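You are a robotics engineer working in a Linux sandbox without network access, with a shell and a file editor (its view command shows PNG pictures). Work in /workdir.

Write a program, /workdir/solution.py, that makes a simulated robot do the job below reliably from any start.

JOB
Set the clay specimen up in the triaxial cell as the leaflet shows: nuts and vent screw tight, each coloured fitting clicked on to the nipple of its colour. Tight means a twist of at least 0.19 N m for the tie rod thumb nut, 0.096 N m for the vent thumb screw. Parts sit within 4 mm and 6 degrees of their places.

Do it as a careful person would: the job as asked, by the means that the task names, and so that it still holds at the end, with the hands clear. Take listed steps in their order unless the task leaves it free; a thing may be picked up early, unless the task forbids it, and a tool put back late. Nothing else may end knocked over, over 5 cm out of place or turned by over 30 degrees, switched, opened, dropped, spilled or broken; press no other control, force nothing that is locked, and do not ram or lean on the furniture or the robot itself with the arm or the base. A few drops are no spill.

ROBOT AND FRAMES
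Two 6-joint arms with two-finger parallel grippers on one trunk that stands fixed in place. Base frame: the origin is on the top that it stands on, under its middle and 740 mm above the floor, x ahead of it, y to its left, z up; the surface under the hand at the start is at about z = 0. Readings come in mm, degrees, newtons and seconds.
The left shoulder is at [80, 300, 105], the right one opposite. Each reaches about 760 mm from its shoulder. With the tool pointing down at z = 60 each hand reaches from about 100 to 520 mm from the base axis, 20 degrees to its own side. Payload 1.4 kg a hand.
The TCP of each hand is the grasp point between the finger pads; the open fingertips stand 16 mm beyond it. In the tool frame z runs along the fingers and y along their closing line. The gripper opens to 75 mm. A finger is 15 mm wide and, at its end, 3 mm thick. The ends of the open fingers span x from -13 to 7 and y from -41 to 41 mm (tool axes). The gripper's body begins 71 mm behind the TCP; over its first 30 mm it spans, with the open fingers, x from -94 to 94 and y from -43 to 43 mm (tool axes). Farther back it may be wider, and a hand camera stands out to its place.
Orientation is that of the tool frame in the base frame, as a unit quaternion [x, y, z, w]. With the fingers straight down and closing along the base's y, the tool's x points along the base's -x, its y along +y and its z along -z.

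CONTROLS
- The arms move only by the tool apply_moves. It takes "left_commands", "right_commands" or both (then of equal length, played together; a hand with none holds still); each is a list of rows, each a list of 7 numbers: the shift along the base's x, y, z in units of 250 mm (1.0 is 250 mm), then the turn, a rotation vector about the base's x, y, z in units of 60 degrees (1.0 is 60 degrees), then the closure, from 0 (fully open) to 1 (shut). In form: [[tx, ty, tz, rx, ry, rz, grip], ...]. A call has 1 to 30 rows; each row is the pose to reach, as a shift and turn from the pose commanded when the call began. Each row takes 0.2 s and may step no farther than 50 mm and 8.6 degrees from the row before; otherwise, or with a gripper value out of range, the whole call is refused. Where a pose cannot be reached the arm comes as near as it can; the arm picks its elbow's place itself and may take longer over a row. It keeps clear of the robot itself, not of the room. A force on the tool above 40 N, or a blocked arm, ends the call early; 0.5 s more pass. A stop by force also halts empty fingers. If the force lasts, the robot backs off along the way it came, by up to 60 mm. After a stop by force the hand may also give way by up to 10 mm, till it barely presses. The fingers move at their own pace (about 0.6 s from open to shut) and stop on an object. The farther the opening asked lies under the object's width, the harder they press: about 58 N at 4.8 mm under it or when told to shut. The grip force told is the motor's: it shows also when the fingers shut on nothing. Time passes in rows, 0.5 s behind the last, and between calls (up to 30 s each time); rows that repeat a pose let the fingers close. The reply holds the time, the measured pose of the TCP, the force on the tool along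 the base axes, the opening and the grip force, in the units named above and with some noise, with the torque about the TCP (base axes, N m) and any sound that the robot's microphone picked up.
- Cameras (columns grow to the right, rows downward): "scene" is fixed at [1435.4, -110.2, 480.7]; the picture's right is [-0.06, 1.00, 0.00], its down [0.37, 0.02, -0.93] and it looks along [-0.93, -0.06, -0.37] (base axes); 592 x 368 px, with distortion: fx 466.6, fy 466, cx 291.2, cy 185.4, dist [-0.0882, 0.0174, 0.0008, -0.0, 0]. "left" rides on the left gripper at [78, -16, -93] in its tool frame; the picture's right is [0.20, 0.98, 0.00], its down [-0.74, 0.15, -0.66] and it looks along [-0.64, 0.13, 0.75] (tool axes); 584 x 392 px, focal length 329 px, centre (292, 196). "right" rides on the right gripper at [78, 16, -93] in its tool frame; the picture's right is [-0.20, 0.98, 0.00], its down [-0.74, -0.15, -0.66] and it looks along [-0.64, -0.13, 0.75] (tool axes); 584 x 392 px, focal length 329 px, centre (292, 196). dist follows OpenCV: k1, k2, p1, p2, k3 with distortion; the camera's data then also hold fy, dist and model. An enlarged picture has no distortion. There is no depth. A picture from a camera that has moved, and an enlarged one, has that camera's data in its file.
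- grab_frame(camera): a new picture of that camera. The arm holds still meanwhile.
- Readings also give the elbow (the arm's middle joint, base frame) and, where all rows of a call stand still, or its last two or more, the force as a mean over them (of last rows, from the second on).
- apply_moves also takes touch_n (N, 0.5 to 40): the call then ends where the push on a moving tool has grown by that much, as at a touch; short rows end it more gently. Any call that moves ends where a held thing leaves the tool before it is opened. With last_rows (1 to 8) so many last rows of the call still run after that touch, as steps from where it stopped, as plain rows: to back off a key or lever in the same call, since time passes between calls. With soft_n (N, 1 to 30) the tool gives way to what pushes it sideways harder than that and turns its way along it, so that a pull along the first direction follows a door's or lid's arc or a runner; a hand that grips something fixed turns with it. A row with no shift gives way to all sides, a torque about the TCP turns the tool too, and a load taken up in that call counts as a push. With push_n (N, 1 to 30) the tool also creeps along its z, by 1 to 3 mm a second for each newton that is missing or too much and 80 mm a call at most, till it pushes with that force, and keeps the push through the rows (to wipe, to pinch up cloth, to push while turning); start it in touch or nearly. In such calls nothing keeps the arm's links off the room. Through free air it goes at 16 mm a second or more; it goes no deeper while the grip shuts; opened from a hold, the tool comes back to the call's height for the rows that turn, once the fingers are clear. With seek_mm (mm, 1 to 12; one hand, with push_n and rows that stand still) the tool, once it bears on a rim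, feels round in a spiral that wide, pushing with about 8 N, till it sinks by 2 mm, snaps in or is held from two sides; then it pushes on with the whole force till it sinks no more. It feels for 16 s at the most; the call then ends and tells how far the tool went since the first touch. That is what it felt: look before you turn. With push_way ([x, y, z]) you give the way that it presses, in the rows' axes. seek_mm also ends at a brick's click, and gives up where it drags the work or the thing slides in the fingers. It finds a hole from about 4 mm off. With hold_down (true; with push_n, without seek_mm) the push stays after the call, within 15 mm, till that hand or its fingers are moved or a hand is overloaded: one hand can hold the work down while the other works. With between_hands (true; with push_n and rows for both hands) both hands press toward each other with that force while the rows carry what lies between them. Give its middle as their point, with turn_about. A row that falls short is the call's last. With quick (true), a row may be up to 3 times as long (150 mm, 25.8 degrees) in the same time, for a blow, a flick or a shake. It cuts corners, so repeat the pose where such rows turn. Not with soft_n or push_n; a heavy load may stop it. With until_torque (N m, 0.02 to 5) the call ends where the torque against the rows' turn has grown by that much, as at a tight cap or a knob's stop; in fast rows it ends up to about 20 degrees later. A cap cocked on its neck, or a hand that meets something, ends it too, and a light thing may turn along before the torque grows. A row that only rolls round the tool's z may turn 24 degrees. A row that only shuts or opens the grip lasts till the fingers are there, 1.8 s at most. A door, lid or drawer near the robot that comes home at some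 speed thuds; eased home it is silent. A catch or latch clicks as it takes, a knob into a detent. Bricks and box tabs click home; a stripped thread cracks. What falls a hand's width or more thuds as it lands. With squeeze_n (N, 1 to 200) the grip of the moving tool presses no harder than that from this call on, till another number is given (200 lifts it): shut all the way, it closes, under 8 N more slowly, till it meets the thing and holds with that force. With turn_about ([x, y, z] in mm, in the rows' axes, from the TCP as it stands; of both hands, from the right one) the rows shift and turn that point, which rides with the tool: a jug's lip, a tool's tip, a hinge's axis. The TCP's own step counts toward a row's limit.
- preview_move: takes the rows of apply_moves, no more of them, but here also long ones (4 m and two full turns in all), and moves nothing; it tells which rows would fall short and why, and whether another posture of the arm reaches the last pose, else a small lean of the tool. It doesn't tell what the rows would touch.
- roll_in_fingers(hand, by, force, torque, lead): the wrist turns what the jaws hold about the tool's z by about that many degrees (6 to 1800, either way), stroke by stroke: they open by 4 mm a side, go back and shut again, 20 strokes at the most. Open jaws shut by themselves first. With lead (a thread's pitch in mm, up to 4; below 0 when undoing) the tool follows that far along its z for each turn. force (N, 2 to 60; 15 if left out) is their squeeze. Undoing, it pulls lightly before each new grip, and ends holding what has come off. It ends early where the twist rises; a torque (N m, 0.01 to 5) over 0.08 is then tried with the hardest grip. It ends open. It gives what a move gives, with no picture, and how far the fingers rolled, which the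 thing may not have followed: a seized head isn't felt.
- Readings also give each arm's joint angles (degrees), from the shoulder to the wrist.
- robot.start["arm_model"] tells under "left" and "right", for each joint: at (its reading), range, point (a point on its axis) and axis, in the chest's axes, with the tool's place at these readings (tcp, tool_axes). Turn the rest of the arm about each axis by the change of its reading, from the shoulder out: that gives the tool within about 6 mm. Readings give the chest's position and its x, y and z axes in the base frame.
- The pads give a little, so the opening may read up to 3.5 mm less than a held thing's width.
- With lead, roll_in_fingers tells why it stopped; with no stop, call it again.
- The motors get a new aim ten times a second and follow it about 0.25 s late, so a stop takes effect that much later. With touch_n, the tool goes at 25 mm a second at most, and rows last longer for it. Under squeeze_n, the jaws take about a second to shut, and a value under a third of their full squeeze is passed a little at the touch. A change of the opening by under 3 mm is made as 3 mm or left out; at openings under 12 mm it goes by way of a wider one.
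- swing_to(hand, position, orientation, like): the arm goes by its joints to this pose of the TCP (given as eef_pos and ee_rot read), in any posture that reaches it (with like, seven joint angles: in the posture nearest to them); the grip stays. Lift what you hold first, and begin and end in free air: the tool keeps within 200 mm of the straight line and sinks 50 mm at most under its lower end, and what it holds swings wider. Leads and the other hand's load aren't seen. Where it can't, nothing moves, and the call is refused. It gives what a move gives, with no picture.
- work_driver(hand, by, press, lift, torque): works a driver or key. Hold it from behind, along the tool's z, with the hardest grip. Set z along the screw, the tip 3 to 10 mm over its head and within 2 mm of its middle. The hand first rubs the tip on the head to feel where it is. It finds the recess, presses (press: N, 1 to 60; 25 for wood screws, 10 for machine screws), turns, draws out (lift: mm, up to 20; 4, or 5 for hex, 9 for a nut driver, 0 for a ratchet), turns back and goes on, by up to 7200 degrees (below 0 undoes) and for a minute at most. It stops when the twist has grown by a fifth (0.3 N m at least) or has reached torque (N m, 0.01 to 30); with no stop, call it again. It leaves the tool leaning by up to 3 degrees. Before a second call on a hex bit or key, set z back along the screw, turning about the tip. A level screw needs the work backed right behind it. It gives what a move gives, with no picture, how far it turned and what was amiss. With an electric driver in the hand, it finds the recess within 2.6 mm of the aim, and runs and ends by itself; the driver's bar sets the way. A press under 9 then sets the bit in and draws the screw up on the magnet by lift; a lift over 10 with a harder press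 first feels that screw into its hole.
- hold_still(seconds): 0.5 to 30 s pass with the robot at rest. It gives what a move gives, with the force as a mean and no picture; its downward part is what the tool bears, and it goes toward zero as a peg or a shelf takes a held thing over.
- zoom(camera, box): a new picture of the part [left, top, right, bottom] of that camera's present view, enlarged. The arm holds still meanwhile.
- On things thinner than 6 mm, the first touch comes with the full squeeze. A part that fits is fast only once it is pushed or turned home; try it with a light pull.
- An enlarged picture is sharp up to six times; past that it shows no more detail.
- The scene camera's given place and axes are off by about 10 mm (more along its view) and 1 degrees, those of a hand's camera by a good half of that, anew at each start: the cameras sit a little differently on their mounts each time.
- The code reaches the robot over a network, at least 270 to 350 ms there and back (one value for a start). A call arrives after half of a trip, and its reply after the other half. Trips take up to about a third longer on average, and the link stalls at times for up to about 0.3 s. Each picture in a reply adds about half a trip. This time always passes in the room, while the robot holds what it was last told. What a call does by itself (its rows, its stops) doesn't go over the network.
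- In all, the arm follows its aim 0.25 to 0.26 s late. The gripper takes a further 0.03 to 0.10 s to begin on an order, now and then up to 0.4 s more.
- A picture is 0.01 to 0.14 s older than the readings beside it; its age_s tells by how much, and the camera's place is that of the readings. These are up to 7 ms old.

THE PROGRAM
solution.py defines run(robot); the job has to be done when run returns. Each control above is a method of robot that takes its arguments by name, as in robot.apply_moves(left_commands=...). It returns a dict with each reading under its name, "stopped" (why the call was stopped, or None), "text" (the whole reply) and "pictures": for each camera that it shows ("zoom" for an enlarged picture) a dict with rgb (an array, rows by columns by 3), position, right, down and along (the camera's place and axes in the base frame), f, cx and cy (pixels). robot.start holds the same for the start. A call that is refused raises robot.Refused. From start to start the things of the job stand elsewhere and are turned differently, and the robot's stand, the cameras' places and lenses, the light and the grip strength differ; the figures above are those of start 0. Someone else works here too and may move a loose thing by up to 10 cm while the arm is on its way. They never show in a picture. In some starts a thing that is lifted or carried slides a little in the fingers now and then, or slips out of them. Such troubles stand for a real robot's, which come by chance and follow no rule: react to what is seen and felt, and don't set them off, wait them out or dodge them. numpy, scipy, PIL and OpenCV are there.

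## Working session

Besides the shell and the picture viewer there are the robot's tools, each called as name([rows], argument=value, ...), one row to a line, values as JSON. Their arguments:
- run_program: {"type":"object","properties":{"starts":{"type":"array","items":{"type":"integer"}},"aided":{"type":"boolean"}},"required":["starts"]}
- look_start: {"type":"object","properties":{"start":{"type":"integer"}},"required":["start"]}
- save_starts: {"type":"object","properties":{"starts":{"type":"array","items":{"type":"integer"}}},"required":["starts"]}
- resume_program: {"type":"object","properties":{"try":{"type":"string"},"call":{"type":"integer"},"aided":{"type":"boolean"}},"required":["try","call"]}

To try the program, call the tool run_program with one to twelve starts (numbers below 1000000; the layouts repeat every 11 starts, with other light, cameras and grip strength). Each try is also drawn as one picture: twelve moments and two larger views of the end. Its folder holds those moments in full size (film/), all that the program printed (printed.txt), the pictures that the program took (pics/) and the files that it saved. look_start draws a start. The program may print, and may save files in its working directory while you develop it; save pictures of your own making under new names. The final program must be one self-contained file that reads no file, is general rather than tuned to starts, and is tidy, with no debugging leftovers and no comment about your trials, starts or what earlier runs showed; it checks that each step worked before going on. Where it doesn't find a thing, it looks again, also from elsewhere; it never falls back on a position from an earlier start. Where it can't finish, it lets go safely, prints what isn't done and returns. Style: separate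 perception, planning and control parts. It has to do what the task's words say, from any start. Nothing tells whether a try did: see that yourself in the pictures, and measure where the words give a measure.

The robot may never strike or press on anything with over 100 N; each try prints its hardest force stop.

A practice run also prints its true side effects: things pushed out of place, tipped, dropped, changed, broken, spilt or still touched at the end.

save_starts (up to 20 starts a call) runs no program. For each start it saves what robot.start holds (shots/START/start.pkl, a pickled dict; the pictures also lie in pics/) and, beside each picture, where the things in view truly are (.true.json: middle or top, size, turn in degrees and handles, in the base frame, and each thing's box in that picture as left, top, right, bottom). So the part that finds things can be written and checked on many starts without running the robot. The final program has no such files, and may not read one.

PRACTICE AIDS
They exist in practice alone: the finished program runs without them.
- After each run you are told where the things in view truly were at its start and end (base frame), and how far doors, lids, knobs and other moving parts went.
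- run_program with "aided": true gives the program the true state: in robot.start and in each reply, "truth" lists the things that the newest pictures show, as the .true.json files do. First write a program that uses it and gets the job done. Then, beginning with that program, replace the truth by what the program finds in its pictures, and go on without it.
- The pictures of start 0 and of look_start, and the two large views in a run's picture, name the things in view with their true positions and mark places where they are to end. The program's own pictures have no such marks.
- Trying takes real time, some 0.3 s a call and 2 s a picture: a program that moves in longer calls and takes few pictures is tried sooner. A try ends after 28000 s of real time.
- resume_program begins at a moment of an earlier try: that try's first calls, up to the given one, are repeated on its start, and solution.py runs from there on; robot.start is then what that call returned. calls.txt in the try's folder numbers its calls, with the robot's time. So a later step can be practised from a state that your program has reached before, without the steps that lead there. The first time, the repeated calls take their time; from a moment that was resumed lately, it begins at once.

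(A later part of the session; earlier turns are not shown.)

```bash
cd /workdir; cat src/a_geometry.py src/b_parts.py src/c_consts.py
```

```text
"""Sets a clay specimen up in a triaxial cell with a two-armed robot."""
from functools import cached_property

import cv2
import numpy as np
from scipy.spatial import ConvexHull
from scipy.spatial.transform import Rotation

# =====================================================================================
# Geometry (millimetres; angles in radians unless a name or comment says degrees)
# =====================================================================================
DEG = np.pi / 180
UP = np.array([0.0, 0.0, 1.0])


def rot_x(a):
    c, s = np.cos(a), np.sin(a)
    return np.array([[1, 0, 0], [0, c, -s], [0, s, c]])


def rot_y(a):
    c, s = np.cos(a), np.sin(a)
    return np.array([[c, 0, s], [0, 1, 0], [-s, 0, c]])


def rot_z(a):
    c, s = np.cos(a), np.sin(a)
    return np.array([[c, -s, 0], [s, c, 0], [0, 0, 1]])


def rot_of(vector):
    return cv2.Rodrigues(np.asarray(vector, float))[0]


def turn_of(rot):
    return Rotation.from_matrix(rot).as_rotvec()


def norm(v):
    return float(np.linalg.norm(v))


def unit(v):
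    return np.asarray(v, float) / max(norm(v), 1e-12)


def wrap(angle, period=2 * np.pi):
    return (angle + period / 2) % period - period / 2


def heading(angle):
    return np.array([np.cos(angle), np.sin(angle), 0.0])


def bearing(v):
    return float(np.arctan2(v[1], v[0]))


def ring(radius, height, at=(0, 0), count=8):
    return [radius * heading(2 * np.pi * k / count) + (*at, height) for k in range(count)]


def column(foot, top):
    return np.outer(np.linspace(foot, top, 5), UP)


def grid(*axes):
    return np.stack(np.meshgrid(*axes, indexing='ij'), axis=-1).reshape(-1, len(axes)).astype(float)


def turn_between(a, b):
    """The shortest turn that takes direction a to direction b."""
    axis = np.cross(a, b)
    return unit(axis) * np.arctan2(norm(axis), np.dot(a, b))


class Pose:
    """A rigid transform. a @ b chains two of them; a(points) maps points."""

    def __init__(self, rot=None, pos=(0, 0, 0)):
        self.rot = np.eye(3) if rot is None else np.array(rot, float)
        self.pos = np.array(pos, float)

    def __matmul__(self, other):
        return Pose(self.rot @ other.rot, self.rot @ other.pos + self.pos)

    def __call__(self, points):
        return np.asarray(points, float) @ self.rot.T + self.pos

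    def inverse(self):
        return Pose(self.rot.T, -self.rot.T @ self.pos)

    def shifted(self, shift):
        return Pose(self.rot, self.pos + shift)

    def turned(self, turn, about):
        rot = rot_of(turn)
        return Pose(rot @ self.rot, rot @ (self.pos - about) + about)

    def nudged(self, step):
        """This pose after a small shift and turn (six numbers) along its own axes."""
        return self @ Pose(rot_of(step[3:]), step[:3])

    def step_to(self, other):
        """The six numbers by which this pose has to be nudged to become the other."""
        between = self.inverse() @ other
        return np.r_[between.pos, turn_of(between.rot)]

    def towards(self, other, share):
        return self.nudged(share * self.step_to(other))

    @property
    def axis(self):
        return self.rot[:, 2]

    @property
    def yaw(self):
        return bearing(self.rot[:, 0])

    @property
    def lean(self):
        return float(np.arccos(np.clip(self.rot[2, 2], -1, 1)))


def upright(pos, yaw=0.0):
    return Pose(rot_z(yaw), pos)


class Frame:
    """A pose that may ride on another frame and that a fit may change."""

    def __init__(self, local, parent=None):
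        self.local, self.parent = local, parent

    @property
    def pose(self):
        return self.local if self.parent is None else self.parent.pose @ self.local

    def chain(self):
        return [self] + (self.parent.chain() if self.parent else [])

    def attach(self, parent):
        """Makes the frame ride on another one from where it is now."""
        self.local = self.pose if parent is None else parent.pose.inverse() @ self.pose
        self.parent = parent

    def place(self, pose):
        self.local = pose if self.parent is None else self.parent.pose.inverse() @ pose


class Shape:
    """Upright cylinders and convex blocks, with the edges that they show in a picture."""

    def __init__(self, opaque=True, turns=False):
        self.opaque = opaque
        self.turns = turns  # whether a turn about the vertical shows
        self.drums = []   # cylinders: x, y, radius, foot, top, bore
        self.blocks = []  # convex solids: rows of plane equations
        self.rims = []    # level circles: x, y, radius, height
        self.walls = []   # outlines of cylinders: x, y, radius, foot, top
        self.lines = []   # straight edges: both ends
        self.corners = []  # the blocks' corner points
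        self.patches = []  # a colour and points that show it

    def paint(self, colour, points):
        self.patches.append((colour, np.array(points, float)))
        return self

    def drum(self, radius, foot, top, at=(0, 0), rims=(True, True), bore=0.0, outline=True):
        self.drums.append((*at, radius, foot, top, bore))
        if outline:
            self.walls.append((*at, radius, foot, top))
        for height, shown in zip((foot, top), rims):
            if shown:
                self.rim(radius, height, at)
        return self

    def rim(self, radius, height, at=(0, 0)):
        self.rims.append((*at, radius, height))
        return self

    def block(self, corners):
        planes = ConvexHull(corners).equations
        self.blocks.append(np.unique(planes.round(5), axis=0))
        self.corners.append(np.array(corners, float))
        self.turns = True
        return self

    def box(self, low, high, edges=True):
        corners = np.array([[x, y, z] for z in (low[2], high[2]) for x, y in (
            (low[0], low[1]), (high[0], low[1]), (high[0], high[1]), (low[0], high[1]))], float)
        if edges:
            self.lines += [(corners[4 + i], corners[4 + (i + 1) % 4]) for i in range(4)]
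        return self.block(corners)

    def edge_points(self, eye, focal, spacing):
        """Points about `spacing` pixels apart on the edges, with tangents and edge numbers."""
        points, tangents = [], []

        def count(length, middle, least, most):
            return int(np.clip(length * focal / max(norm(middle - eye), 20) / spacing, least, most))

        for x, y, radius, z in self.rims:
            n = count(2 * np.pi * radius, np.array([x, y, z]), 8, 120)
            angle = np.arange(n) * 2 * np.pi / n
            cos, sin = np.cos(angle), np.sin(angle)
            points.append(np.c_[x + radius * cos, y + radius * sin, np.full(n, z)])
            tangents.append(np.c_[-sin, cos, np.zeros(n)])
        lines = list(self.lines)
        for x, y, radius, foot, top in self.walls:
            way = eye - (x, y, eye[2])
            half = np.arccos(min(1.0, radius / max(norm(way), 1e-6)))
            for side in (-1, 1):
                at = radius * heading(bearing(way) + side * half) + (x, y, 0)
                lines.append((at + foot * UP, at + top * UP))
        for a, b in lines:
            n = count(norm(b - a), (a + b) / 2, 1, 80)
            points.append(a + np.outer((np.arange(n) + 0.5) / n, b - a))
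            tangents.append(np.tile(unit(b - a), (n, 1)))
        numbers = np.concatenate([np.full(len(p), i) for i, p in enumerate(points)])
        return np.vstack(points), np.vstack(tangents), numbers

    def hides(self, eye, points, grow):
        """Which points the solids, grown by `grow`, hide from the eye."""
        ray = points - eye
        ray[np.abs(ray) < 1e-9] = 1e-9
        hidden = np.zeros(len(points), bool)
        if not self.opaque:
            return hidden
        square = ray[:, 0] ** 2 + ray[:, 1] ** 2
        for x, y, radius, foot, top, _ in self.drums:
            off = eye[:2] - (x, y)
            middle = -(ray[:, :2] @ off) / square
            room = middle ** 2 - (off @ off - (radius + grow) ** 2) / square
            half = np.sqrt(np.maximum(room, 0))
            a, b = (foot - grow - eye[2]) / ray[:, 2], (top + grow - eye[2]) / ray[:, 2]
            enter = np.maximum(np.maximum(middle - half, np.minimum(a, b)), 0)
            hidden |= enter < np.minimum(np.minimum(middle + half, np.maximum(a, b)), 1)
        for planes in self.blocks:
            slope = ray @ planes[:, :3].T
            slope[np.abs(slope) < 1e-9] = 1e-9
            cross = (grow - planes[:, :3] @ eye - planes[:, 3]) / slope
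            enter = np.maximum(np.where(slope < 0, cross, 0).max(axis=1), 0)
            hidden |= enter < np.minimum(np.where(slope > 0, cross, 1).min(axis=1), 1)
        return hidden

    def distance(self, points):
        """How far the points lie outside the solids (negative inside)."""
        nearest = np.full(len(points), 1e4)
        for x, y, radius, foot, top, bore in self.drums:
            out = np.hypot(points[:, 0] - x, points[:, 1] - y)
            out = np.maximum(out - radius, bore - out) if bore else out - radius
            off = np.maximum(foot - points[:, 2], points[:, 2] - top)
            gap = np.where((out > 0) & (off > 0), np.hypot(out, off), np.maximum(out, off))
            nearest = np.minimum(nearest, gap)
        for planes in self.blocks:
            nearest = np.minimum(nearest, (points @ planes[:, :3].T + planes[:, 3]).max(axis=1))
        return nearest

    @cached_property
    def skin(self):
        """Points a few millimetres apart along the blocks' ridges and round the cylinders."""
        points = []
        for corners in self.corners:
            faces = ConvexHull(corners).simplices
            for a, b in {tuple(sorted(face[[i, i - 1]])) for face in faces for i in range(3)}:
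                points.append(np.linspace(corners[a], corners[b], 2 + int(norm(corners[a] - corners[b]) / 9)))
        for x, y, radius, foot, top, _ in self.drums:
            rows = 2 + int((top - foot) / max(5, radius / 2))
            points += [ring(radius, z, (x, y), 6 + int(radius / 2)) for z in np.linspace(foot, top, rows)]
        points = np.vstack(points)
        return points[np.unique((points / 2).round(), axis=0, return_index=True)[1]]

    @cached_property
    def bounds(self):
        return self.skin.min(axis=0) - 1, self.skin.max(axis=0) + 1

    @cached_property
    def middle(self):
        return (self.bounds[0] + self.bounds[1]) / 2

    @cached_property
    def extent(self):
        return float(np.linalg.norm(self.skin - self.middle, axis=1).max())

    def gap(self, points, limit):
        """The least distance of the points from the solids, if it is under the limit."""
        low, high = self.bounds
        near = points[((points > low - limit) & (points < high + limit)).all(axis=1)]
        return min(limit, self.distance(near).min()) if len(near) else limit


class Body(Frame):
    """A shape in a place."""

    def __init__(self, name, shape, local, parent=None):
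        super().__init__(local, parent)
        self.name, self.shape = name, shape


# =====================================================================================
# The parts. Each has its origin at the middle of its foot and z along its axis.
# =====================================================================================
PLATE_TOP, SPIGOT_TOP, PEDESTAL_TOP, ROD_TOP = 22.0, 29.0, 38.0, 198.0
RODS = [58.0 * heading(a * DEG)[:2] for a in (90, 210, 330)]
NIPPLES = {'yellow': (52.0, -102.0), 'blue': (0.0, -102.0), 'red': (-52.0, -102.0)}
NIPPLE_FOOT, NIPPLE_TOP = 26.5, 39.5
VENT_HOLE = (0.0, -33.0)
HEAD_THICK, BOSS_TOP = 13.0, 35.0
CHAMBER_HEIGHT, CHAMBER_WALL = 142.0, 42.0
FITTING_HEIGHT = {'yellow': 50.0, 'blue': 34.0, 'red': 34.0}
BOARD_TOP = {'base': PLATE_TOP, 'tray': 8.0, 'rest': 8.0}

# What the two boards carry, and where.
CARRIED = {
    'rest': [('disc', (-70, 0, 16)), ('disc', (0, 0, 16)), ('pad', (70, 0, 16))],
    'tray': [*(('nut', (x, 0, 8)) for x in (-60, 0, 60)), *(('washer', (x, -70, 17.3)) for x in (-60, 0, 60)),
             ('ram', (120, 0, 8)), ('vent screw', (120, -70, 12.5))],
}

# Logarithms of red over green, blue over green and brightness, each less that of the table.
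COLOURS = {
    'table': (0, 0, 0), 'glass': (-0.03, 0.06, -0.25), 'grey': (0.12, 0.09, 0.05), 'white': (0.14, 0.05, 0.35),
    'steel': (0.12, 0.03, -0.1), 'dark': (0.11, 0.08, -1.0), 'wood': (0.3, -0.27, 0.05), 'brass': (0.3, -0.55, -0.5),
    'clay': (0.62, -0.2, -0.85), 'red': (1.05, -0.02, -0.65), 'blue': (-0.3, 0.52, -0.45),
    'yellow': (0.24, -1.1, -0.3), 'paper': (0.14, 0.04, 0.17),
}


def base_shape():
    """The cell's base, with its origin under the pedestal and the nipples towards -y."""
    shape = Shape().box((-79.7, -135.0, 0), (79.7, 79.7, PLATE_TOP))
    for at in RODS:
        shape.drum(3.85, PLATE_TOP, ROD_TOP - 0.3, at, rims=(True, False))
    shape.drum(38.2, PLATE_TOP, SPIGOT_TOP - 2, rims=(True, False))
    shape.drum(18.8, SPIGOT_TOP, PEDESTAL_TOP - 0.3)
    for colour, at in NIPPLES.items():
        shape.rim(15.1, PLATE_TOP, at).drum(8.9, PLATE_TOP, NIPPLE_FOOT - 0.2, at)
        shape.drum(3.8, NIPPLE_FOOT, NIPPLE_TOP - 1.2, at, rims=(False, True))
        shape.paint(colour, ring(12.5, PLATE_TOP + 0.5, at, 6))
    shape.paint('grey', grid((-70, 70), (-70, 0, 70), PLATE_TOP + 0.5))
    return shape.paint('grey', grid((-26, 26), (-125, -70), PLATE_TOP + 0.5)).paint('blue', ring(32, SPIGOT_TOP))


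def head_shape():
    shape = Shape(turns=True).drum(69.8, 0.2, HEAD_THICK - 0.2).drum(14.9, HEAD_THICK, BOSS_TOP - 0.3)
    shape.rim(6.1, BOSS_TOP).rim(3.1, HEAD_THICK, VENT_HOLE)
    for at in RODS:
        shape.rim(4.45, HEAD_THICK, at)
    shape.paint('blue', ring(62, HEAD_THICK, count=12)).paint('blue', ring(44, HEAD_THICK))
    return shape.paint('brass', column(24, 28))


def fitting_shape(colour):
    top = FITTING_HEIGHT[colour] - 1.2
    shape = Shape().drum(10.4, 0.2, 14.5).drum(10.3, 14.5, top, rims=(False, True))
    return shape.paint(colour, column(20, top)).paint(colour, ring(8, top, count=6)).paint(colour, ring(8, 19, count=6))


def chamber_shape():
    shape = Shape(opaque=False).drum(45.0, 0, CHAMBER_HEIGHT, bore=39.0).rim(39.0, 0).rim(39.0, CHAMBER_HEIGHT)
    return shape.paint('glass', ring(40, 0)).paint('glass', ring(40, 35)).paint('glass', ring(40, 75))


def tray_shape():
    """The board that carries the washers, nuts, ram and vent screw, with its origin amid the nuts."""
    shape = Shape().box((-88.0, -100.0, 0), (150.0, 30.0, 8.0))
    shape.drum(16.0, 8, 38, (120, 0)).drum(14.0, 8, 19.7, (120, -70))
    return shape.paint('wood', grid((-82, -30, 30, 90, 144), (-94, -35, 24), 8))


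def leaflet_shape():
    """The leaning board and the room over its foot, with its face towards -y."""
    corners = [(x, y, z) for x in (-210, 210) for y, z in ((-92, 0), (55, 265), (68, 265), (96, 0))]
    shape = Shape().block(corners)
    shape.lines = [(np.array(corners[a], float), np.array(corners[b], float))
                   for a, b in ((0, 1), (4, 5), (0, 4), (1, 5), (0, 3))]
    shape.paint('paper', [(x, -92 + 0.555 * z, z) for x in (-200, -70, 70, 200) for z in (8, 130, 255)])
    shape.paint('paper', grid(np.linspace(-200, 200, 6), -88, 8)).paint('paper', grid(-202, (-20, 30, 80), 0))
    return shape.paint('table', grid(np.linspace(-200, 200, 6), -112, 0)).paint('table', grid(-228, (-85, -30, 30, 85), 0))


def rest_shape():
    shape = Shape().box((-100, -30, 0), (100, 30, 8))
    for x in (-70, 0, 70):
        shape.drum(13.0, 8, 16, (x, 0), rims=(True, False))
    return shape.paint('wood', grid((-95, -35, 35, 95), (-24, 24), 8))


SHAPES = {
    'base': base_shape(),
    'head': head_shape(),
    'chamber': chamber_shape(),
    'disc': Shape().drum(18.9, 0.1, 7.9).paint('grey', ring(14, 8)),
    'specimen': Shape().drum(18.9, 0.2, 75.8).paint('clay', ring(16, 3) + ring(16, 38) + ring(16, 76)),
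    'pad': Shape().drum(18.9, 0.2, 13.5).drum(10.7, 13.5, 15.8, rims=(False, True)).paint('white', ring(16, 13.5)),
    'washer': Shape().drum(10.8, 0.1, 2.9).rim(4.7, 3.0).paint('steel', ring(8, 3)),
    'nut': Shape().drum(13.15, 6.1, 15.5).rim(4.4, 16.0).paint('brass', ring(10, 15.5)),
    'ram': Shape().drum(6.0, 0, 76.0, rims=(False, False)).drum(11.0, 76.0, 89.8).paint('steel', column(45, 89)),
    'vent screw': (Shape().drum(6.0, 8.0, 34.0, rims=(False, False)).drum(10.85, 34.0, 44.8)
                   .paint('dark', ring(8, 44.8))),
    'rest': rest_shape(),
    'leaflet': leaflet_shape(),
    'trunk': Shape().drum(50, 0, 45).drum(24, 45, 900, rims=(False, False), outline=False),
    'tray': tray_shape(),
    **{colour: fitting_shape(colour) for colour in NIPPLES},
}

PIXEL_OFFSET = 0.5
EDGE_ERROR = 0.12
PIXEL_NOISE = 0.4
PIXEL_BIAS = 0.2
DEBUG = False
```

```bash
cd /workdir; cat src/d_fit.py
```

```text
# =====================================================================================
# Perception: fitting the models' edges to pictures
# =====================================================================================
class View:
    """A picture without distortion and the frame (right, down, along) of its camera."""

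    def __init__(self, picture, frame, screens=(), table=None):
        self.rgb = np.asarray(picture['rgb'])
        self.focal = float(picture['f'])
        self.centre = np.array([picture['cx'], picture['cy']], float) - PIXEL_OFFSET
        self.size = np.array(self.rgb.shape[1::-1])
        self.frame = frame
        self.smooth = cv2.GaussianBlur(self.rgb.astype(np.float32), (0, 0), 0.7)
        self.screens, self.table = list(screens), table
        self.maps = {}

    def project(self, points):
        seen = self.frame.pose.inverse()(points)
        return seen[..., :2] / np.maximum(seen[..., 2:], 1e-3) * self.focal + self.centre

    def scale(self, point):
        """Pixels to the millimetre at a point."""
        return self.focal / max(self.frame.pose.inverse()(point)[2], 20)

    def on_level(self, pixel, height):
        """The point at a given height that a pixel shows."""
        pose = self.frame.pose
        ray = pose.rot @ np.r_[(np.asarray(pixel) - self.centre) / self.focal, 1]
        return pose.pos + ray * (height - pose.pos[2]) / ray[2]

    def sample(self, pixels):
        pixels = pixels.astype(np.float32)
        return cv2.remap(self.smooth, pixels[..., 0], pixels[..., 1], cv2.INTER_LINEAR,
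                         borderMode=cv2.BORDER_REPLICATE)

    def shows(self, points, border=0):
        pixels = self.project(points)
        ahead = (points - self.frame.pose.pos) @ self.frame.pose.axis > 20
        return ahead & ((pixels >= border) & (pixels <= self.size - 1 - border)).all(axis=-1)

    def sees(self, points, screens, own=None):
        """Which points neither these bodies nor the robot hide."""
        eye, seen = self.frame.pose.pos, np.ones(len(points), bool)
        ways = (points - eye) / np.linalg.norm(points - eye, axis=1, keepdims=True)
        for screen in {*screens, *self.screens}:
            back = screen.pose.inverse()
            middle = screen.pose(screen.shape.middle) - eye
            near = seen & (middle @ middle - (ways @ middle) ** 2 < (screen.shape.extent + 3) ** 2)
            if near.any():
                grow = 2.0 if screen in self.screens and screen is not own else -0.25
                seen[near] = ~screen.shape.hides(back(eye), back(points[near]), grow)
        return seen

    def commonest(self, points):
        """The colour that most of these points have."""
        colours = self.sample(self.project(points[self.shows(points)])[None])[0]
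        log = np.log(colours + 8)
        tones = np.c_[log[:, ::2] - log[:, 1:2], log[:, 1] / 6]
        alike = np.linalg.norm(tones - tones[:, None], axis=2) < 0.045
        return np.median(colours[alike[alike.sum(axis=1).argmax()]], axis=0)

    def likeness(self, colour, points):
        """How well (0 to 1) the picture has a named colour at each point."""
        if colour not in self.maps:
            log = np.log((self.smooth + 8) / (self.table + 8))
            wanted = np.array(COLOURS[colour], np.float32)
            hue, strength = unit(wanted[:2] + 1e-6), norm(wanted[:2])
            miss = log[..., ::2] - log[..., 1:2] - wanted[:2]
            square = ((miss @ hue / (0.05 + 0.3 * strength)) ** 2
                      + (miss @ (hue[1], -hue[0]) / (0.04 + 0.14 * strength)) ** 2
                      + ((log.mean(axis=2) - wanted[2]) / (0.2 + 0.3 * strength)) ** 2)
            self.maps[colour] = np.exp(-square / 2)[None]
        return self.lookup(self.maps[colour], 0, self.project(points))

    @cached_property
    def slants(self):
        """For eight directions, how clearly an edge runs that way at each pixel."""
        image = cv2.GaussianBlur(self.smooth, (0, 0), 0.7)
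        across, down = (cv2.Sobel(image, cv2.CV_32F, *order) / 8 for order in ((1, 0), (0, 1)))
        xx, yy, xy = (across ** 2).sum(axis=2), (down ** 2).sum(axis=2), (across * down).sum(axis=2)
        steep = np.sqrt(xx + yy) + 1e-3
        clear = np.clip((steep - 1) / (steep + 4), 0, 1)
        return [clear * ((xx * np.sin(a) ** 2 + yy * np.cos(a) ** 2 - xy * np.sin(2 * a)) / steep ** 2) ** 4
                for a in np.arange(8, dtype=np.float32) * np.pi / 8]

    def edge_map(self, blur):
        """The slants, blurred, as far as they stand out from their surroundings."""
        blur = 1.5 ** max(0, round(np.log(max(blur, 1e-3)) / np.log(1.5)))
        if blur not in self.maps:
            near = [cv2.GaussianBlur(layer, (0, 0), blur) for layer in self.slants]
            width = 2 * int(4 * blur + 3) + 1
            self.maps[blur] = np.stack([layer - cv2.blur(layer, (width, width)) for layer in near]) * max(1, blur / 2)
        return self.maps[blur]

    def on_edges(self, pixels, ahead, blur):
        """How clearly an edge runs from each pixel towards the one just ahead of it."""
        along = ahead - pixels
        slant = np.rint(np.arctan2(along[..., 1], along[..., 0]) * 8 / np.pi).astype(int) % 8
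        return self.lookup(self.edge_map(blur), slant, pixels)

    def lookup(self, layers, which, pixels):
        column, row = np.moveaxis(np.rint(np.clip(pixels, -9, 9999)).astype(int), -1, 0)
        inside = (column >= 0) & (row >= 0) & (column < self.size[0]) & (row < self.size[1])
        return layers[which, row * inside, column * inside] * inside


def stitch(tiles):
    """One picture from enlarged ones of a camera that stands still."""
    focal = float(np.mean([tile['f'] for tile in tiles]))
    ends = [(np.array([(0, 0), tile['rgb'].shape[1::-1]]) - (tile['cx'], tile['cy'])) / tile['f'] for tile in tiles]
    low, high = focal * np.min(ends, axis=(0, 1)), focal * np.max(ends, axis=(0, 1))
    size, total = tuple((high - low).astype(int).tolist()), 1e-6
    for tile in tiles:
        scale = focal / tile['f']
        shift = -low - PIXEL_OFFSET - scale * (np.array([tile['cx'], tile['cy']]) - PIXEL_OFFSET)
        inward = np.outer(*(np.minimum(np.arange(n), np.arange(n)[::-1]) for n in tile['rgb'].shape[:2]))
        layers = np.dstack([tile['rgb'] * inward[..., None], inward]).astype(np.float32)
        total = total + cv2.warpAffine(layers, np.c_[scale * np.eye(2), shift], size)
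    return dict(rgb=(total[..., :3] / total[..., 3:]).clip(0, 255).astype(np.uint8), f=focal, cx=-low[0], cy=-low[1])


def camera_pose(picture):
    axes = np.array([picture['right'], picture['down'], picture['along']], float).T
    return Pose(Rotation.from_matrix(axes).as_matrix(), picture['position'])


class Edges:
    """The points on a body's edges that a view should show, and the edges found near them."""

    def __init__(self, view, body, screens, spacing=4.0):
        self.view, self.body = view, body
        eye, pose = view.frame.pose.pos, body.pose
        local, tangents, numbers = body.shape.edge_points(pose.inverse()(eye), view.focal, spacing)
        points = pose(local)
        pixels = view.project(points)
        along = (view.project(pose(local + 0.1 * tangents)) - pixels)
        length = np.linalg.norm(along, axis=1)
        keep = view.shows(points, 3) & (length > 1e-6)
        keep[keep] = view.sees(points[keep], [body, *screens], body)
        self.local, self.tangents = local[keep], tangents[keep]
        self.pixels, self.numbers = pixels[keep], numbers[keep]
        self.scale = view.scale(points[keep].mean(axis=0)) if keep.any() else 1.0
        self.along = along[keep] / length[keep, None]
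        self.normals = self.along[:, ::-1] * (1, -1)
        self.reach = self.offsets = self.strength = None

    def __len__(self):
        return len(self.local)

    def search(self, reach):
        """Finds the three best steps in colour across each edge point."""
        self.reach = reach
        steps = np.arange(-reach - 1.5, reach + 1.6, 0.5)
        across = self.pixels[:, None] + steps[None, :, None] * self.normals[:, None]
        profile = sum(self.view.sample(across + k * self.along[:, None]) for k in (-1.3, 0, 1.3)) / 3
        slope = np.linalg.norm(profile[:, 2:] - profile[:, :-2], axis=2)
        left, middle, right = slope[:, :-2], slope[:, 1:-1], slope[:, 2:]
        peaks = np.where((middle >= left) & (middle > right), middle, 0)
        place = steps[2:-2] + 0.25 * (left - right) / np.minimum(left - 2 * middle + right, -1e-6)
        best = np.argsort(-peaks, axis=1)[:, :3]
        self.strength = np.take_along_axis(peaks, best, 1)
        self.offsets = np.where(self.strength > 0, np.take_along_axis(place, best, 1), 99)

    def misfit(self, width):
        """Each point's distance from its likeliest edge, and the trust in that edge."""
        moved = ((self.view.project(self.body.pose(self.local)) - self.pixels) * self.normals).sum(axis=1)
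        gaps = self.offsets - moved[:, None]
        clear = np.clip((self.strength - 2.0) / 6.0, 0, 1)
        rank = np.sqrt(self.strength / np.maximum(self.strength.max(axis=1, keepdims=True), 1e-6))
        trust = clear * rank / (1 + (gaps / width) ** 2) ** 2
        pick = trust.argmax(axis=1)[:, None]
        return np.take_along_axis(gaps, pick, 1)[:, 0], np.take_along_axis(trust, pick, 1)[:, 0]

    def sense(self, frame):
        """1 if the body rides on the frame, -1 if the camera does, 0 if both or neither do."""
        return (frame in self.body.chain()) - (frame in self.view.frame.chain())

    def slopes(self, frame):
        """How the points move across their edges, in pixels, as a frame is nudged."""
        if not self.sense(frame):
            return 0.0
        return self.sense(frame) * pixel_slopes(self.view, self.body.pose(self.local), self.normals, frame.pose)

    def moved(self, frame, steps, local):
        """The pixels at which points of the body show after each of the frame's nudges."""
        points = (frame.pose.inverse() @ self.body.pose)(local)
        turns = Rotation.from_rotvec(steps[:, 3:]).as_matrix()
        if self.sense(frame) > 0:
            points = points @ turns.transpose(0, 2, 1) + steps[:, None, :3]
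        else:
            points = (points - steps[:, None, :3]) @ turns
        return self.view.project(frame.pose(points))

    def rate(self, frame, steps, blur):
        """For each nudge of the frame, how well the points then lie on edges, summed."""
        pixels = self.moved(frame, steps, self.local)
        return self.view.on_edges(pixels, self.moved(frame, steps, self.local + 0.1 * self.tangents), blur).sum(axis=1)


def pixel_slopes(view, points, normals, pose):
    camera = view.frame.pose
    seen = camera.inverse()(points)
    inward = -(normals * seen[:, :2]).sum(axis=1) / seen[:, 2]
    pull = (np.c_[normals, inward] * (view.focal / seen[:, 2:])) @ camera.rot.T
    return np.c_[pull @ pose.rot, np.cross(points - pose.pos, pull) @ pose.rot]


def spread(shift, turn):
    """A covariance from standard deviations in millimetres and degrees (0 holds an axis)."""
    sigma = np.r_[np.broadcast_to(shift, 3), np.broadcast_to(turn, 3) * DEG]
    return np.diag(np.maximum(sigma, 1e-6) ** 2)


class Fit:
    """Moves the free frames until the bodies' edges lie on the edges in the views.

    `sights` pairs each view with the bodies to look for in it. `free` gives for each frame
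    that may move the covariance of its present pose. `screens` are things that may hide edges.
    """

    def __init__(self, sights, free, screens=()):
        self.sights, self.frames, self.screens = sights, list(free), list(screens)
        self.priors = [frame.local for frame in self.frames]
        self.stiffness = np.zeros((6 * len(free),) * 2)
        for i, covariance in enumerate(free.values()):
            self.stiffness[6 * i:6 * i + 6, 6 * i:6 * i + 6] = np.linalg.inv(covariance)
        self.information = self.stiffness
        self.edges = []

    def gather(self, spacing=4.0):
        found = [Edges(view, body, [*bodies, *self.screens], spacing)
                 for view, bodies in self.sights for body in bodies]
        self.edges = [edges for edges in found if len(edges)]

    def slopes(self, edges):
        rows = np.zeros((len(edges), 6 * len(self.frames)))
        for i, frame in enumerate(self.frames):
            rows[:, 6 * i:6 * i + 6] = edges.slopes(frame)
        return rows

    def drift(self):
        return np.concatenate([prior.step_to(frame.local) for prior, frame in zip(self.priors, self.frames)])

    def apply(self, step):
        for i, frame in enumerate(self.frames):
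            frame.local = frame.local.nudged(step[6 * i:6 * i + 6])

    def improve(self, share):
        information, pull = self.stiffness.copy(), -self.stiffness @ self.drift()
        for edges in self.edges:
            gaps, trust = edges.misfit(share * edges.reach)
            rows = self.slopes(edges)
            # Points on one edge share the model's error, so a long edge counts for less per point.
            crowd = np.bincount(edges.numbers, trust)[edges.numbers]
            shared = EDGE_ERROR * edges.scale
            weight = trust / (PIXEL_NOISE ** 2 + (shared ** 2 + PIXEL_BIAS ** 2) * crowd / 4)
            information += rows.T @ (rows * weight[:, None])
            pull += rows.T @ (weight * gaps)
        self.information = information
        self.apply(np.linalg.solve(information, pull))

    def refine(self, reaches=(6, 4, 2.5, 2)):
        """Draws the edges in from the given distances in pixels, or more in a much enlarged view."""
        for reach in reaches:
            self.gather()
            for edges in self.edges:
                edges.search(reach * max(1, edges.scale / 4))
            for share in (0.9, 0.65, 0.5):
                self.improve(share)
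        return self

    def scan(self, frame, covariance, tries=500, seed=0):
        """Moves a frame to the best of many poses drawn about its present one."""
        chance, root = np.random.default_rng(seed), np.linalg.cholesky(covariance)
        self.gather(spacing=9)
        movers = [edges for edges in self.edges if edges.sense(frame)]
        wander = [np.sqrt(((edges.slopes(frame) @ root) ** 2).sum(axis=1).mean()) for edges in movers]
        best, size = np.zeros((1, 6)), 1.0
        while movers and size * max(wander) > 1.0:
            draws = np.vstack([best, np.resize(best, (tries, 6)) + size * chance.normal(size=(tries, 6))])
            rates = sum(edges.rate(frame, draws @ root.T, size * far / 5) for edges, far in zip(movers, wander))
            best, size = draws[np.argsort(-rates)[:int(4 + 16 * size)]], size / 2
        frame.local = frame.local.nudged(root @ best[0])
        return self

    def covariance(self, frame):
        i = 6 * self.frames.index(frame)
        return np.linalg.inv(self.information)[i:i + 6, i:i + 6]

    def support(self, body=None, view=None):
        """The share of the expected edge points that were found, and their number."""
        hits = [edges.misfit(0.75 * edges.reach)[1] > 0.25 for edges in self.edges
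                if body in (None, edges.body) and view in (None, edges.view)]
        hits = np.concatenate(hits) if hits else np.zeros(0)
        return float(hits.sum() / max(len(hits), 1)), int(hits.sum())


class Search:
    """Looks far and wide for a body that stands upright, with what rides on it.

    Colours say where it may be; the edges decide between the likeliest places.
    """

    def __init__(self, views, family, others):
        self.views, self.family, self.others, self.body = views, family, others, family[0]
        self.turns, self.patches, self.chance = bool(self.body.shape.blocks), {}, np.random.default_rng(0)
        for member in family:
            for colour, points in member.shape.patches:
                self.patches.setdefault(colour, []).extend((self.body.pose.inverse() @ member.pose)(points))

    @staticmethod
    def spots(points, places, yaws):
        cos, sin, (x, y, z) = np.cos(yaws)[:, None], np.sin(yaws)[:, None], np.transpose(points)
        return np.stack([cos * x - sin * y, sin * x + cos * y, 0 * cos + z], axis=-1) + places[:, None, :3]

    def colours(self, view, places):
        """How well (0 to 1) all the colours fit at each place (x, y, z, yaw)."""
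        rates = np.ones(len(places))
        for colour, points in self.patches.items():
            points = self.spots(points, places, places[:, 3])
            likeness = view.likeness(colour, points)
            likely = likeness > 0.15
            behind = 1.5 * points[likely] - 0.5 * view.frame.pose.pos
            alike = [other for other in self.others if colour in dict(other.shape.patches)]
            likeness[likely] *= view.sees(points[likely], self.others) * (0.4 + 0.6 * view.sees(behind, alike))
            rates *= (0.03 + likeness.mean(axis=1)) ** (1 / len(self.patches))
        return rates

    def outline(self, view, places, slack):
        """How well a round body's edges fit at each place, give or take `slack` millimetres."""
        ways, shape = view.frame.pose.pos - places[:, :3], self.body.shape
        eye = np.array([np.median(np.hypot(ways[:, 0], ways[:, 1])), 0, np.median(ways[:, 2])])
        points, tangents, _ = shape.edge_points(eye, norm(eye), shape.extent / 5)
        shown = ~shape.hides(eye, points, -0.25)
        pixels, ahead = (view.project(self.spots(local[shown], places, np.arctan2(ways[:, 1], ways[:, 0])))
                         for local in (points, points + 0.1 * tangents))
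        return view.on_edges(pixels, ahead, slack * view.focal / norm(eye) / 2).mean(axis=1)

    def rate(self, places, slack=0.0):
        """How well the body fits at each place, in the view where it fits best."""
        rates = np.array([self.colours(view, places) for view in self.views])
        for view, rate in zip(self.views * (slack > 0 and not self.body.shape.turns), rates):
            likely = rate >= 0.4 * rate.max()
            rate[~likely] = 0
            rate[likely] *= 0.05 + self.outline(view, places[likely], slack).clip(0)
        return rates.max(axis=0)

    def grounded(self, places):
        """The places with the height of the table, or of the board or plate that lies there."""
        places[:, 2] = 0
        for other in self.others:
            if other.name in BOARD_TOP:
                over = other.pose.inverse()(places[:, :3])[:, :2]
                low, high = other.shape.corners[0][[0, 2], :2]
                places[((over > low) & (over < high)).all(axis=1), 2] = BOARD_TOP[other.name]
        return places

    def candidates(self, low, high, count):
        size, lever = 15.0 if self.body.shape.turns else 5.0, 0.7 * self.body.shape.extent
        tries = int(np.clip(np.prod(np.subtract(high, low)) / size ** 2 * (12 if self.turns else 1.5), 3000, 50000))
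        places = self.chance.uniform((*low, 0, 0), (*high, 0, 2 * np.pi * self.turns), (tries, 4))
        for share, kept in ((1, 20), (1, 12), (0.6, 6), (0.3, 3), (0.15, 1)):
            rates = self.rate(self.grounded(places), size * share + 1)
            places, best = places[np.argsort(-rates)[:3000]], []
            while len(places) and len(best) < kept * count:
                best.append(places[0])
                away = np.c_[places[:, :2] - places[0, :2], wrap(places[:, 3] - places[0, 3]) * lever]
                places = places[np.linalg.norm(away, axis=1) > 8 + 1.5 * size]
            noise = self.chance.normal(size=(60 * len(best), 4)) * (size, size, 0, size / lever * self.turns)
            places = np.vstack([best, np.resize(best, noise.shape) + share * noise])
        return np.array(best)

    def merit(self, fit):
        pose = self.body.pose
        if any(other.shape.gap((other.pose.inverse() @ pose)(self.body.shape.skin), 0) < -7 for other in self.others
               if self.body.shape.opaque or other.shape.blocks):
            return 0.0
        return fit.support()[0] * np.sqrt(self.rate(np.array([[*pose.pos, pose.yaw]]))[0])

    def verify(self, place, rise):
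        reach = max(10, self.body.shape.extent / 12)
        self.body.place(upright(place[:3], place[3]))
        fit = Fit([(view, self.family) for view in self.views],
                  {self.body: spread((50, 50, rise), (0, 0, 5 * self.turns))}, self.others)
        fit.scan(self.body, spread((reach, reach, 0), (0, 0, 3 * self.turns)), 800)
        merit = self.merit(fit.refine((8, 6, 4, 3, 2) if rise > 2 else (5, 3, 2)))
        if DEBUG: print('     ', self.body.name, place, self.body.pose.pos, round(self.body.pose.yaw / DEG), round(merit, 2), '%.2f/%d' % fit.support())
        return merit, self.body.local

    def run(self, low, high, rise=0.0):
        """Puts the body in the best place between two corners and gives its merit (0 to 1).

        `rise` is how far from the table the cameras' errors may make it seem.
        """
        found = [(0.0, self.body.local)]
        for count in (6, 12, 16):
            places = self.candidates(low, high, count)
            rates = self.rate(places, 3)
            found += [self.verify(place, rise) for place in places[rates >= 0.5 * rates.max()]]
            merit, self.body.local = max(found, key=lambda pair: pair[0])
            if merit > 0.48:
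                break
        if self.body.name == 'head':
            self.find_holes()
        return merit

    def find_holes(self):
        """Turns the head till its holes lie where its face is not blue."""
        poses = [upright(self.body.pose.pos, yaw * DEG) for yaw in range(360)]
        holes = np.vstack([pose(np.c_[[*RODS, VENT_HOLE], np.full(4, HEAD_THICK + 0.1)]) for pose in poses])
        blue = sum(np.where(view.shows(holes) & view.sees(holes, [self.body, *self.others]),
                            view.likeness('blue', holes), 0.3) for view in self.views).reshape(-1, 4).sum(axis=1)
        self.body.place(poses[np.argmin(sum(np.roll(blue, k) for k in range(-3, 4)))])
```

```bash
cd /workdir; cat src/e_kin.py src/f_hand.py src/g_plan.py
```

```text
# =====================================================================================
# The arms' kinematics (joint angles in degrees, without the unused third reading)
# =====================================================================================
SIDE_SIGN = {'left': -1, 'right': 1}
JOINT_LOW = np.array([-148.0, -88, 2, -88, 2, -118])
JOINT_HIGH = np.array([173.0, 118, 175, 88, 178, 118])
POINTING_DOWN = np.diag([-1.0, 1, -1])
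UPPER_ARM, FOREARM, WRIST_DROP = 264.0, np.array([245.0, 0, 60]), 74.0
WRIST_TO_TCP = np.array([-44.0, 0, -166.25])


def arm_root(side):
    return np.array([60.0, -300.0 * SIDE_SIGN[side], 105.0])


def arm_chain(side, joints):
    """The tool's pose, and a point on and the direction of each joint's axis."""
    sign, q = SIDE_SIGN[side], np.asarray(joints) * DEG
    r1 = rot_z(sign * q[0])
    r2 = r1 @ rot_y(q[1])
    r3 = r2 @ rot_y(q[2] - np.pi / 2)
    r4 = r3 @ rot_y(q[3] - np.pi / 2)
    r5 = r4 @ rot_x(-sign * (q[4] - np.pi / 2))
    r6 = r5 @ rot_z(-sign * q[5])
    shoulder = arm_root(side) + 20 * r1[:, 0]
    elbow = shoulder + UPPER_ARM * r2[:, 2]
    bend = elbow + r3 @ FOREARM
    wrist = bend - WRIST_DROP * r4[:, 2]
    points = np.array([arm_root(side), shoulder, elbow, bend, wrist, wrist])
    axes = np.array([sign * UP, r1[:, 1], r1[:, 1], r1[:, 1], -sign * r4[:, 0], -sign * r5[:, 2]])
    return Pose(r6 @ POINTING_DOWN, wrist + r6 @ WRIST_TO_TCP), points, axes


def tool_pose(side, joints):
    return arm_chain(side, joints)[0]


def levers(side, joints, point=(0, 0, 0)):
    """For each joint, its torque per newton at a point of the tool's frame and per newton metre."""
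    tool, points, axes = arm_chain(side, joints)
    return np.c_[np.cross(axes, tool(point) - points) / 1000, axes]


def solve_joints(side, pose):
    """The joint angles, elbow up, for a pose of the tool; None where it is too far."""
    sign, r6 = SIDE_SIGN[side], pose.rot @ POINTING_DOWN
    wrist = pose.pos - r6 @ WRIST_TO_TCP - arm_root(side)
    swing = bearing(wrist)
    rest = rot_z(-swing) @ r6
    pitch = np.arctan2(rest[0, 2], rest[2, 2])
    out = np.hypot(wrist[0], wrist[1]) - 20 + WRIST_DROP * np.sin(pitch)
    up = wrist[2] + WRIST_DROP * np.cos(pitch)
    fore = norm(FOREARM)
    cosine = (out ** 2 + up ** 2 - UPPER_ARM ** 2 - fore ** 2) / (2 * UPPER_ARM * fore)
    if abs(cosine) > 1:
        return None
    fold = np.arccos(cosine)
    q2 = np.arctan2(out, up) - np.arctan2(fore * np.sin(fold), UPPER_ARM + fore * cosine)
    q3 = fold + np.arctan2(FOREARM[2], FOREARM[0])
    return np.array([sign * swing, q2, q3, wrap(pitch + np.pi - q2 - q3),
                     np.pi / 2 + sign * np.arcsin(np.clip(rest[1, 2], -1, 1)),
                     -sign * np.arctan2(rest[1, 0], rest[1, 1])]) / DEG


def joint_room(joints):
    return float(min((joints - JOINT_LOW).min(), (JOINT_HIGH - joints).min()))


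def aim(azimuth, tilt):
    """The tool turned `tilt` degrees from straight down towards `azimuth`, closing line level.

    The camera is on the side away from the azimuth; a negative tilt brings it on top.
    """
    return rot_z(azimuth * DEG) @ rot_y(-tilt * DEG) @ POINTING_DOWN


def camera_mount(side):
    """The hand camera's nominal pose in the tool's frame."""
    s = SIDE_SIGN[side]
    along = unit([-0.6428, -0.1315 * s, 0.7547])
    right = unit([-0.2004 * s, 0.9797, 0])
    return Pose(np.c_[right, np.cross(along, right), along], (78.0, 16.0 * s, -93.0))


def finger_shape(sign):
    """One finger in the tool's axes, with its pad at y = 0."""
    named = dict(tip=(6.2, -0.36, 15.4), heel=(-6.1, -0.24, 14.7), tip_back=(6.2, 2.82, 15.4),
                 heel_back=(-6.1, 2.82, 14.7), front=(6.7, 2.73, -46.8), rear=(-47.2, 1.6, -31.8),
                 rear_back=(-47.7, 12.8, -31.8), bend=(6.1, 7.7, -11.6), rib=(6.1, 20.4, -41.8))
    at = {name: np.multiply(point, (1, sign, 1)) for name, point in named.items()}
    root = np.multiply([(7, 3, -62), (7, 26, -62), (7, 26, -50), (-60, 26, -50), (-60, 3, -62), (-60, 26, -62)],
                       (1, sign, 1))
    shape = Shape().block([point for name, point in at.items() if name != 'rib'])
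    shape.block([at['bend'], at['front'], at['rear'], at['rear_back'], *root])
    for a, b in (('tip', 'front'), ('heel', 'rear'), ('tip', 'heel'), ('tip_back', 'bend'),
                 ('bend', 'rib'), ('tip', 'tip_back')):
        trim = unit(at[b] - at[a]) * (1.5 if norm(at[b] - at[a]) > 8 else 0.7)
        shape.lines.append((at[a] + trim, at[b] - trim))
    tail = [(x, y * sign, z) for x, z in ((-48, -32), (-60, -62), (-93, -53), (-93, -62)) for y in (8, 25)]
    return shape.block(tail)


def palm_shape(side):
    """The gripper's rails and motor and the camera on its stalk, in the tool's axes."""
    shape = Shape().box((-88, -44, -86), (0, 44, -58), edges=False)
    shape.box((-98, -17, -114), (-70, 17, -86), edges=False).drum(30, -195, -86, (-44, 0))
    cube = camera_mount(side)([(x, y, z) for x in (-13, 13) for y in (-11, 11) for z in (-26, -2)])
    stalk = [np.add(end, (0, y, z)) for end in (cube.mean(axis=0), (-44, 0, -120)) for y in (-4, 4) for z in (-4, 4)]
    return shape.block(cube).block(stalk)


class ArmModel:
    """Where the tool truly is for given joint readings, learnt from the hand camera's pictures.

    The unknowns come in sixes: the tool's seat on the wrist, the arm's seat on the table,
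    the joints' zeros, their give under load and their play. The last three are a shift of
    the tool that the joints make up between them.
    """
    MEAN = np.r_[np.zeros(18), 0, 0.045, 0.08, 0.33, 0.8, 0.3, 0.13, 0.01, 0.01, 0.02, 0.03, 0.02, 0, 0, 0]
    SIGMA = np.r_[0.8, 0.8, 0.8, 0.5, 0.5, 0.5, 4, 4, 2, 0.8, 0.8, 0.5, 1.5, 1.0, 1.5, 4.0, 2.5, 3.0,
                  1e-3, 0.02, 0.05, 0.1, 0.5, 0.3, 0.05, 0.02, 0.02, 0.03, 0.03, 0.03, 16, 12, 6]
    UNITS = np.array([1, 1, 1, DEG, DEG, DEG])
    SCATTER = spread(0.5, 0.09)
    STRAIGHTEST = 40.0

    def __init__(self, side):
        self.side = side
        self.adopt(self.MEAN)
        self.covariance = np.diag(self.SIGMA ** 2)
        self.samples = []

    def torques(self, joints, load=0.0):
        tool, points, axes = arm_chain(self.side, joints)
        masses = np.array([0, 1.2, 0.9, 0.45, 0.4, 0.6, load])
        middles = np.vstack([points[0], (points[1:4] + points[2:5]) / 2,
                             tool([(-44, 0, -160), (-44, 0, -85), (0, 0, 0)])])
        moments = np.array([masses[j:] @ (middles[j:] - points[j]) for j in range(6)])
        return 9.81e-3 * (moments[:, 0] * axes[:, 1] - moments[:, 1] * axes[:, 0])

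    def shares(self, joints):
        """The joints' turns that shift the tool by a millimetre along each axis."""
        lever = levers(self.side, joints)
        return lever @ np.linalg.inv(lever.T @ lever + 0.012 ** 2 * np.eye(6))[:, :3] / 1000 / DEG

    def adopt(self, values):
        foot = Pose(None, arm_root(self.side) * (1, 1, 0))
        self.values, self.zeros, self.give, self.shift = values, values[12:18], values[18:24], values[30:]
        self.tool_seat = Pose().nudged(values[:6] * self.UNITS)
        self.trim = Pose()
        self.arm_seat = foot.nudged(values[6:12] * self.UNITS) @ foot.inverse()
        stretched = np.array([0, 60, self.STRAIGHTEST, 30, 90, 0])
        self.elbow_limit = self.STRAIGHTEST + max(self.shares(stretched)[2] @ self.shift, -8)

    def factors(self, joints, slack=np.zeros(6), load=0.0, push=0.0):
        """How the true joint angles change with the unknowns."""
        return np.hstack([np.eye(6), np.diag(self.torques(joints, load) - push), -np.diag(slack), self.shares(joints)])

    def true_joints(self, joints, factors):
        return joints + factors @ self.values[12:]

    def predict(self, joints, factors):
        """The tool's true pose and how it changes, along its own axes, with the unknowns."""
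        tool, points, axes = arm_chain(self.side, self.true_joints(joints, factors))
        tool = tool @ self.tool_seat

        def turning(about, directions):
            return DEG * np.c_[np.cross(directions, tool.pos - about) @ tool.rot, directions @ tool.rot].T

        slopes = np.hstack([np.diag(self.UNITS), np.r_[tool.rot.T, np.zeros((3, 3))],
                            turning(arm_root(self.side) * (1, 1, 0), np.eye(3)), turning(points, axes) @ factors])
        return self.arm_seat @ tool, slopes

    def doubt(self, joints, factors):
        slopes = self.predict(joints, factors)[1]
        return slopes @ self.covariance @ slopes.T + self.SCATTER

    def learn(self, joints, factors, seen, information):
        """Adds a pose of the tool that a picture gave and estimates the unknowns again."""
        weight = np.linalg.solve(np.eye(6) + information @ self.SCATTER, information)
        self.samples.append((joints, factors, seen, weight))
        for _ in range(3):
            total, pull = np.diag(self.SIGMA ** -2.0), (self.MEAN - self.values) / self.SIGMA ** 2
            for joints, factors, seen, weight in self.samples:
                pose, slopes = self.predict(joints, factors)
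                miss = pose.step_to(seen)
                if len(self.samples) > 4:
                    weight = weight / (1 + miss @ weight @ miss / 25)
                total += slopes.T @ weight @ slopes
                pull += slopes.T @ weight @ miss
            self.covariance = np.linalg.inv(total)
            self.adopt(self.values + self.covariance @ pull)

    def chain(self, true):
        """The tool's pose and the joints' places and axes for true joint angles."""
        tool, points, axes = arm_chain(self.side, true)
        return self.arm_seat @ tool @ self.tool_seat @ self.trim, self.arm_seat(points), axes

    def solve(self, pose):
        """The true joint angles that give the tool this pose, or None."""
        return solve_joints(self.side, self.arm_seat.inverse() @ pose @ (self.tool_seat @ self.trim).inverse())

    def reading(self, true, load=0.0, push=0.0):
        """What the joints read, play aside, at these true angles."""
        joints = true - self.zeros
        for _ in range(20):
            miss = true - self.true_joints(joints, self.factors(joints, load=load, push=push))
            joints = joints + miss
            if np.abs(miss).max() < 0.01 or joints[2] < self.STRAIGHTEST - 6:
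                break
        return joints

    def room(self, true):
        """How many degrees a posture is from the joints' stops and from a straight elbow."""
        if true is None:
            return -90.0
        return min(joint_room(true), joint_room(true - self.zeros), true[2] - self.elbow_limit)


# =====================================================================================
# Planning: clearances and paths
# =====================================================================================
FINGERS = {sign: finger_shape(sign) for sign in (1, -1)}
PALMS = {side: palm_shape(side) for side in SIDE_SIGN}
FULL_OPENING = 75.0
LINK_RADIUS, OWN_RADIUS = 39.0, 62.0


class Space:
    """The room that one arm has among the bodies, with a given opening and load.

    `load` is a shape and its pose in the tool's frame. The hand may touch the bodies in
    `by_hand` and the load those in `by_load` (None there stands for the table).
    """

    def __init__(self, model, bodies, opening, load=None, by_hand=(), by_load=()):
        self.model = model
        self.movers = [(FINGERS[sign], Pose(None, (0, sign * opening / 2, 0)), by_hand) for sign in FINGERS]
        self.movers.append((PALMS[model.side], Pose(), ()))
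        if load:
            self.movers.append((*load, by_load))
        self.bodies = [(body, body.pose.inverse(), body.pose(body.shape.skin)) for body in bodies]
        self.middles = np.array([body.pose(body.shape.middle) for body in bodies])
        self.extents = np.array([body.shape.extent for body in bodies])

    def hand_gap(self, tool, limit):
        """How near the hand and its load come to anything, if it is nearer than the limit."""
        for shape, local, allowed in self.movers:
            pose = tool @ local
            points, back = pose(shape.skin), pose.inverse()
            if None not in allowed:
                limit = min(limit, points[:, 2].min())
            apart = np.linalg.norm(self.middles - pose(shape.middle), axis=1) - self.extents - shape.extent
            for i in np.flatnonzero(apart < limit):
                body, inverse, skin = self.bodies[i]
                if body not in allowed:
                    limit = min(body.shape.gap(inverse(points), limit), shape.gap(back(skin), limit))
        return limit

    def gap(self, joints, limit):
        tool, (root, shoulder, elbow, bend, wrist, _), axes = self.model.chain(joints)
        knee = elbow + np.cross(bend - elbow, axes[2]) / 10
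        ends = ((shoulder, elbow, 6), (elbow - 10 * axes[2], elbow + 10 * axes[2], 2), (knee, bend, 9),
                (bend, wrist, 3), (wrist, wrist + 50 * unit(np.cross(axes[2], bend - wrist)), 2))
        links = np.vstack([np.linspace(*end) for end in ends])
        near = min(limit + LINK_RADIUS, links[:, 2].min())
        for body, inverse, _ in self.bodies:
            if body.shape.bounds[1][2] + body.pose.pos[2] > links[:, 2].min() - near:
                near = body.shape.gap(inverse(links), near)
        near -= LINK_RADIUS
        if joints[2] > 110:
            own = np.vstack([np.linspace(root * (1, 1, 0), root, 4), np.linspace(shoulder, elbow, 9)])
            near = PALMS[self.model.side].gap(tool.inverse()(own), near + OWN_RADIUS) - OWN_RADIUS
        return self.hand_gap(tool, near)

    def sweep(self, a, b):
        """About how far any part of the hand moves between two postures."""
        return float(np.abs(b - a) @ (600, 600, 520, 330, 260, 150)) * DEG

    def passable(self, a, b, margin):
        """Whether the straight way between two postures keeps the margin."""
        length, done = max(self.sweep(a, b), 1e-6), 0.0
        while done < length:
            gap = self.gap(a + (b - a) * done / length, 90)
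            if gap < margin:
                return False
            done += max(gap - margin / 2, 5)
        return True

    def route(self, start, goal, margin):
        """Postures that lead from start to goal in straight steps, or None."""
        margin = min(margin, self.gap(start, 50) - 1, self.gap(goal, 50) - 1)
        if self.passable(start, goal, margin):
            return [start, goal]
        chance = np.random.default_rng(0)
        trees = [[[start]], [[goal]]]
        for turn in range(600):
            own, other = trees[turn % 2], trees[1 - turn % 2]
            wish = start + (goal - start) * chance.uniform(-0.2, 1.2)
            wish = wish + chance.normal((0, -14, -5, 0, 0, 0), (15, 15, 15, 20, 15, 25)) * (1 + turn / 200)
            wish = np.clip(wish, JOINT_LOW + (8, 8, 20, 8, 8, 8), JOINT_HIGH - 8)
            branch = min(own, key=lambda path: self.sweep(path[-1], wish))
            step = branch[-1] + (wish - branch[-1]) * min(1, chance.uniform(60, 400) / self.sweep(branch[-1], wish))
            if self.gap(step, 50) < margin or not self.passable(branch[-1], step, margin):
                continue
            own.append(branch + [step])
            facing = min(other, key=lambda path: self.sweep(path[-1], step))
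            if self.passable(step, facing[-1], margin):
                path = own[-1] + facing[::-1]
                return self.straighten(path[::-1] if turn % 2 else path, margin)
        return None

    def straighten(self, path, margin):
        if len(path) <= 2:
            return path
        last = next((i for i in range(len(path) - 1, 1, -1) if self.passable(path[0], path[i], margin)), 1)
        return [path[0]] + self.straighten(path[last:], margin)
```

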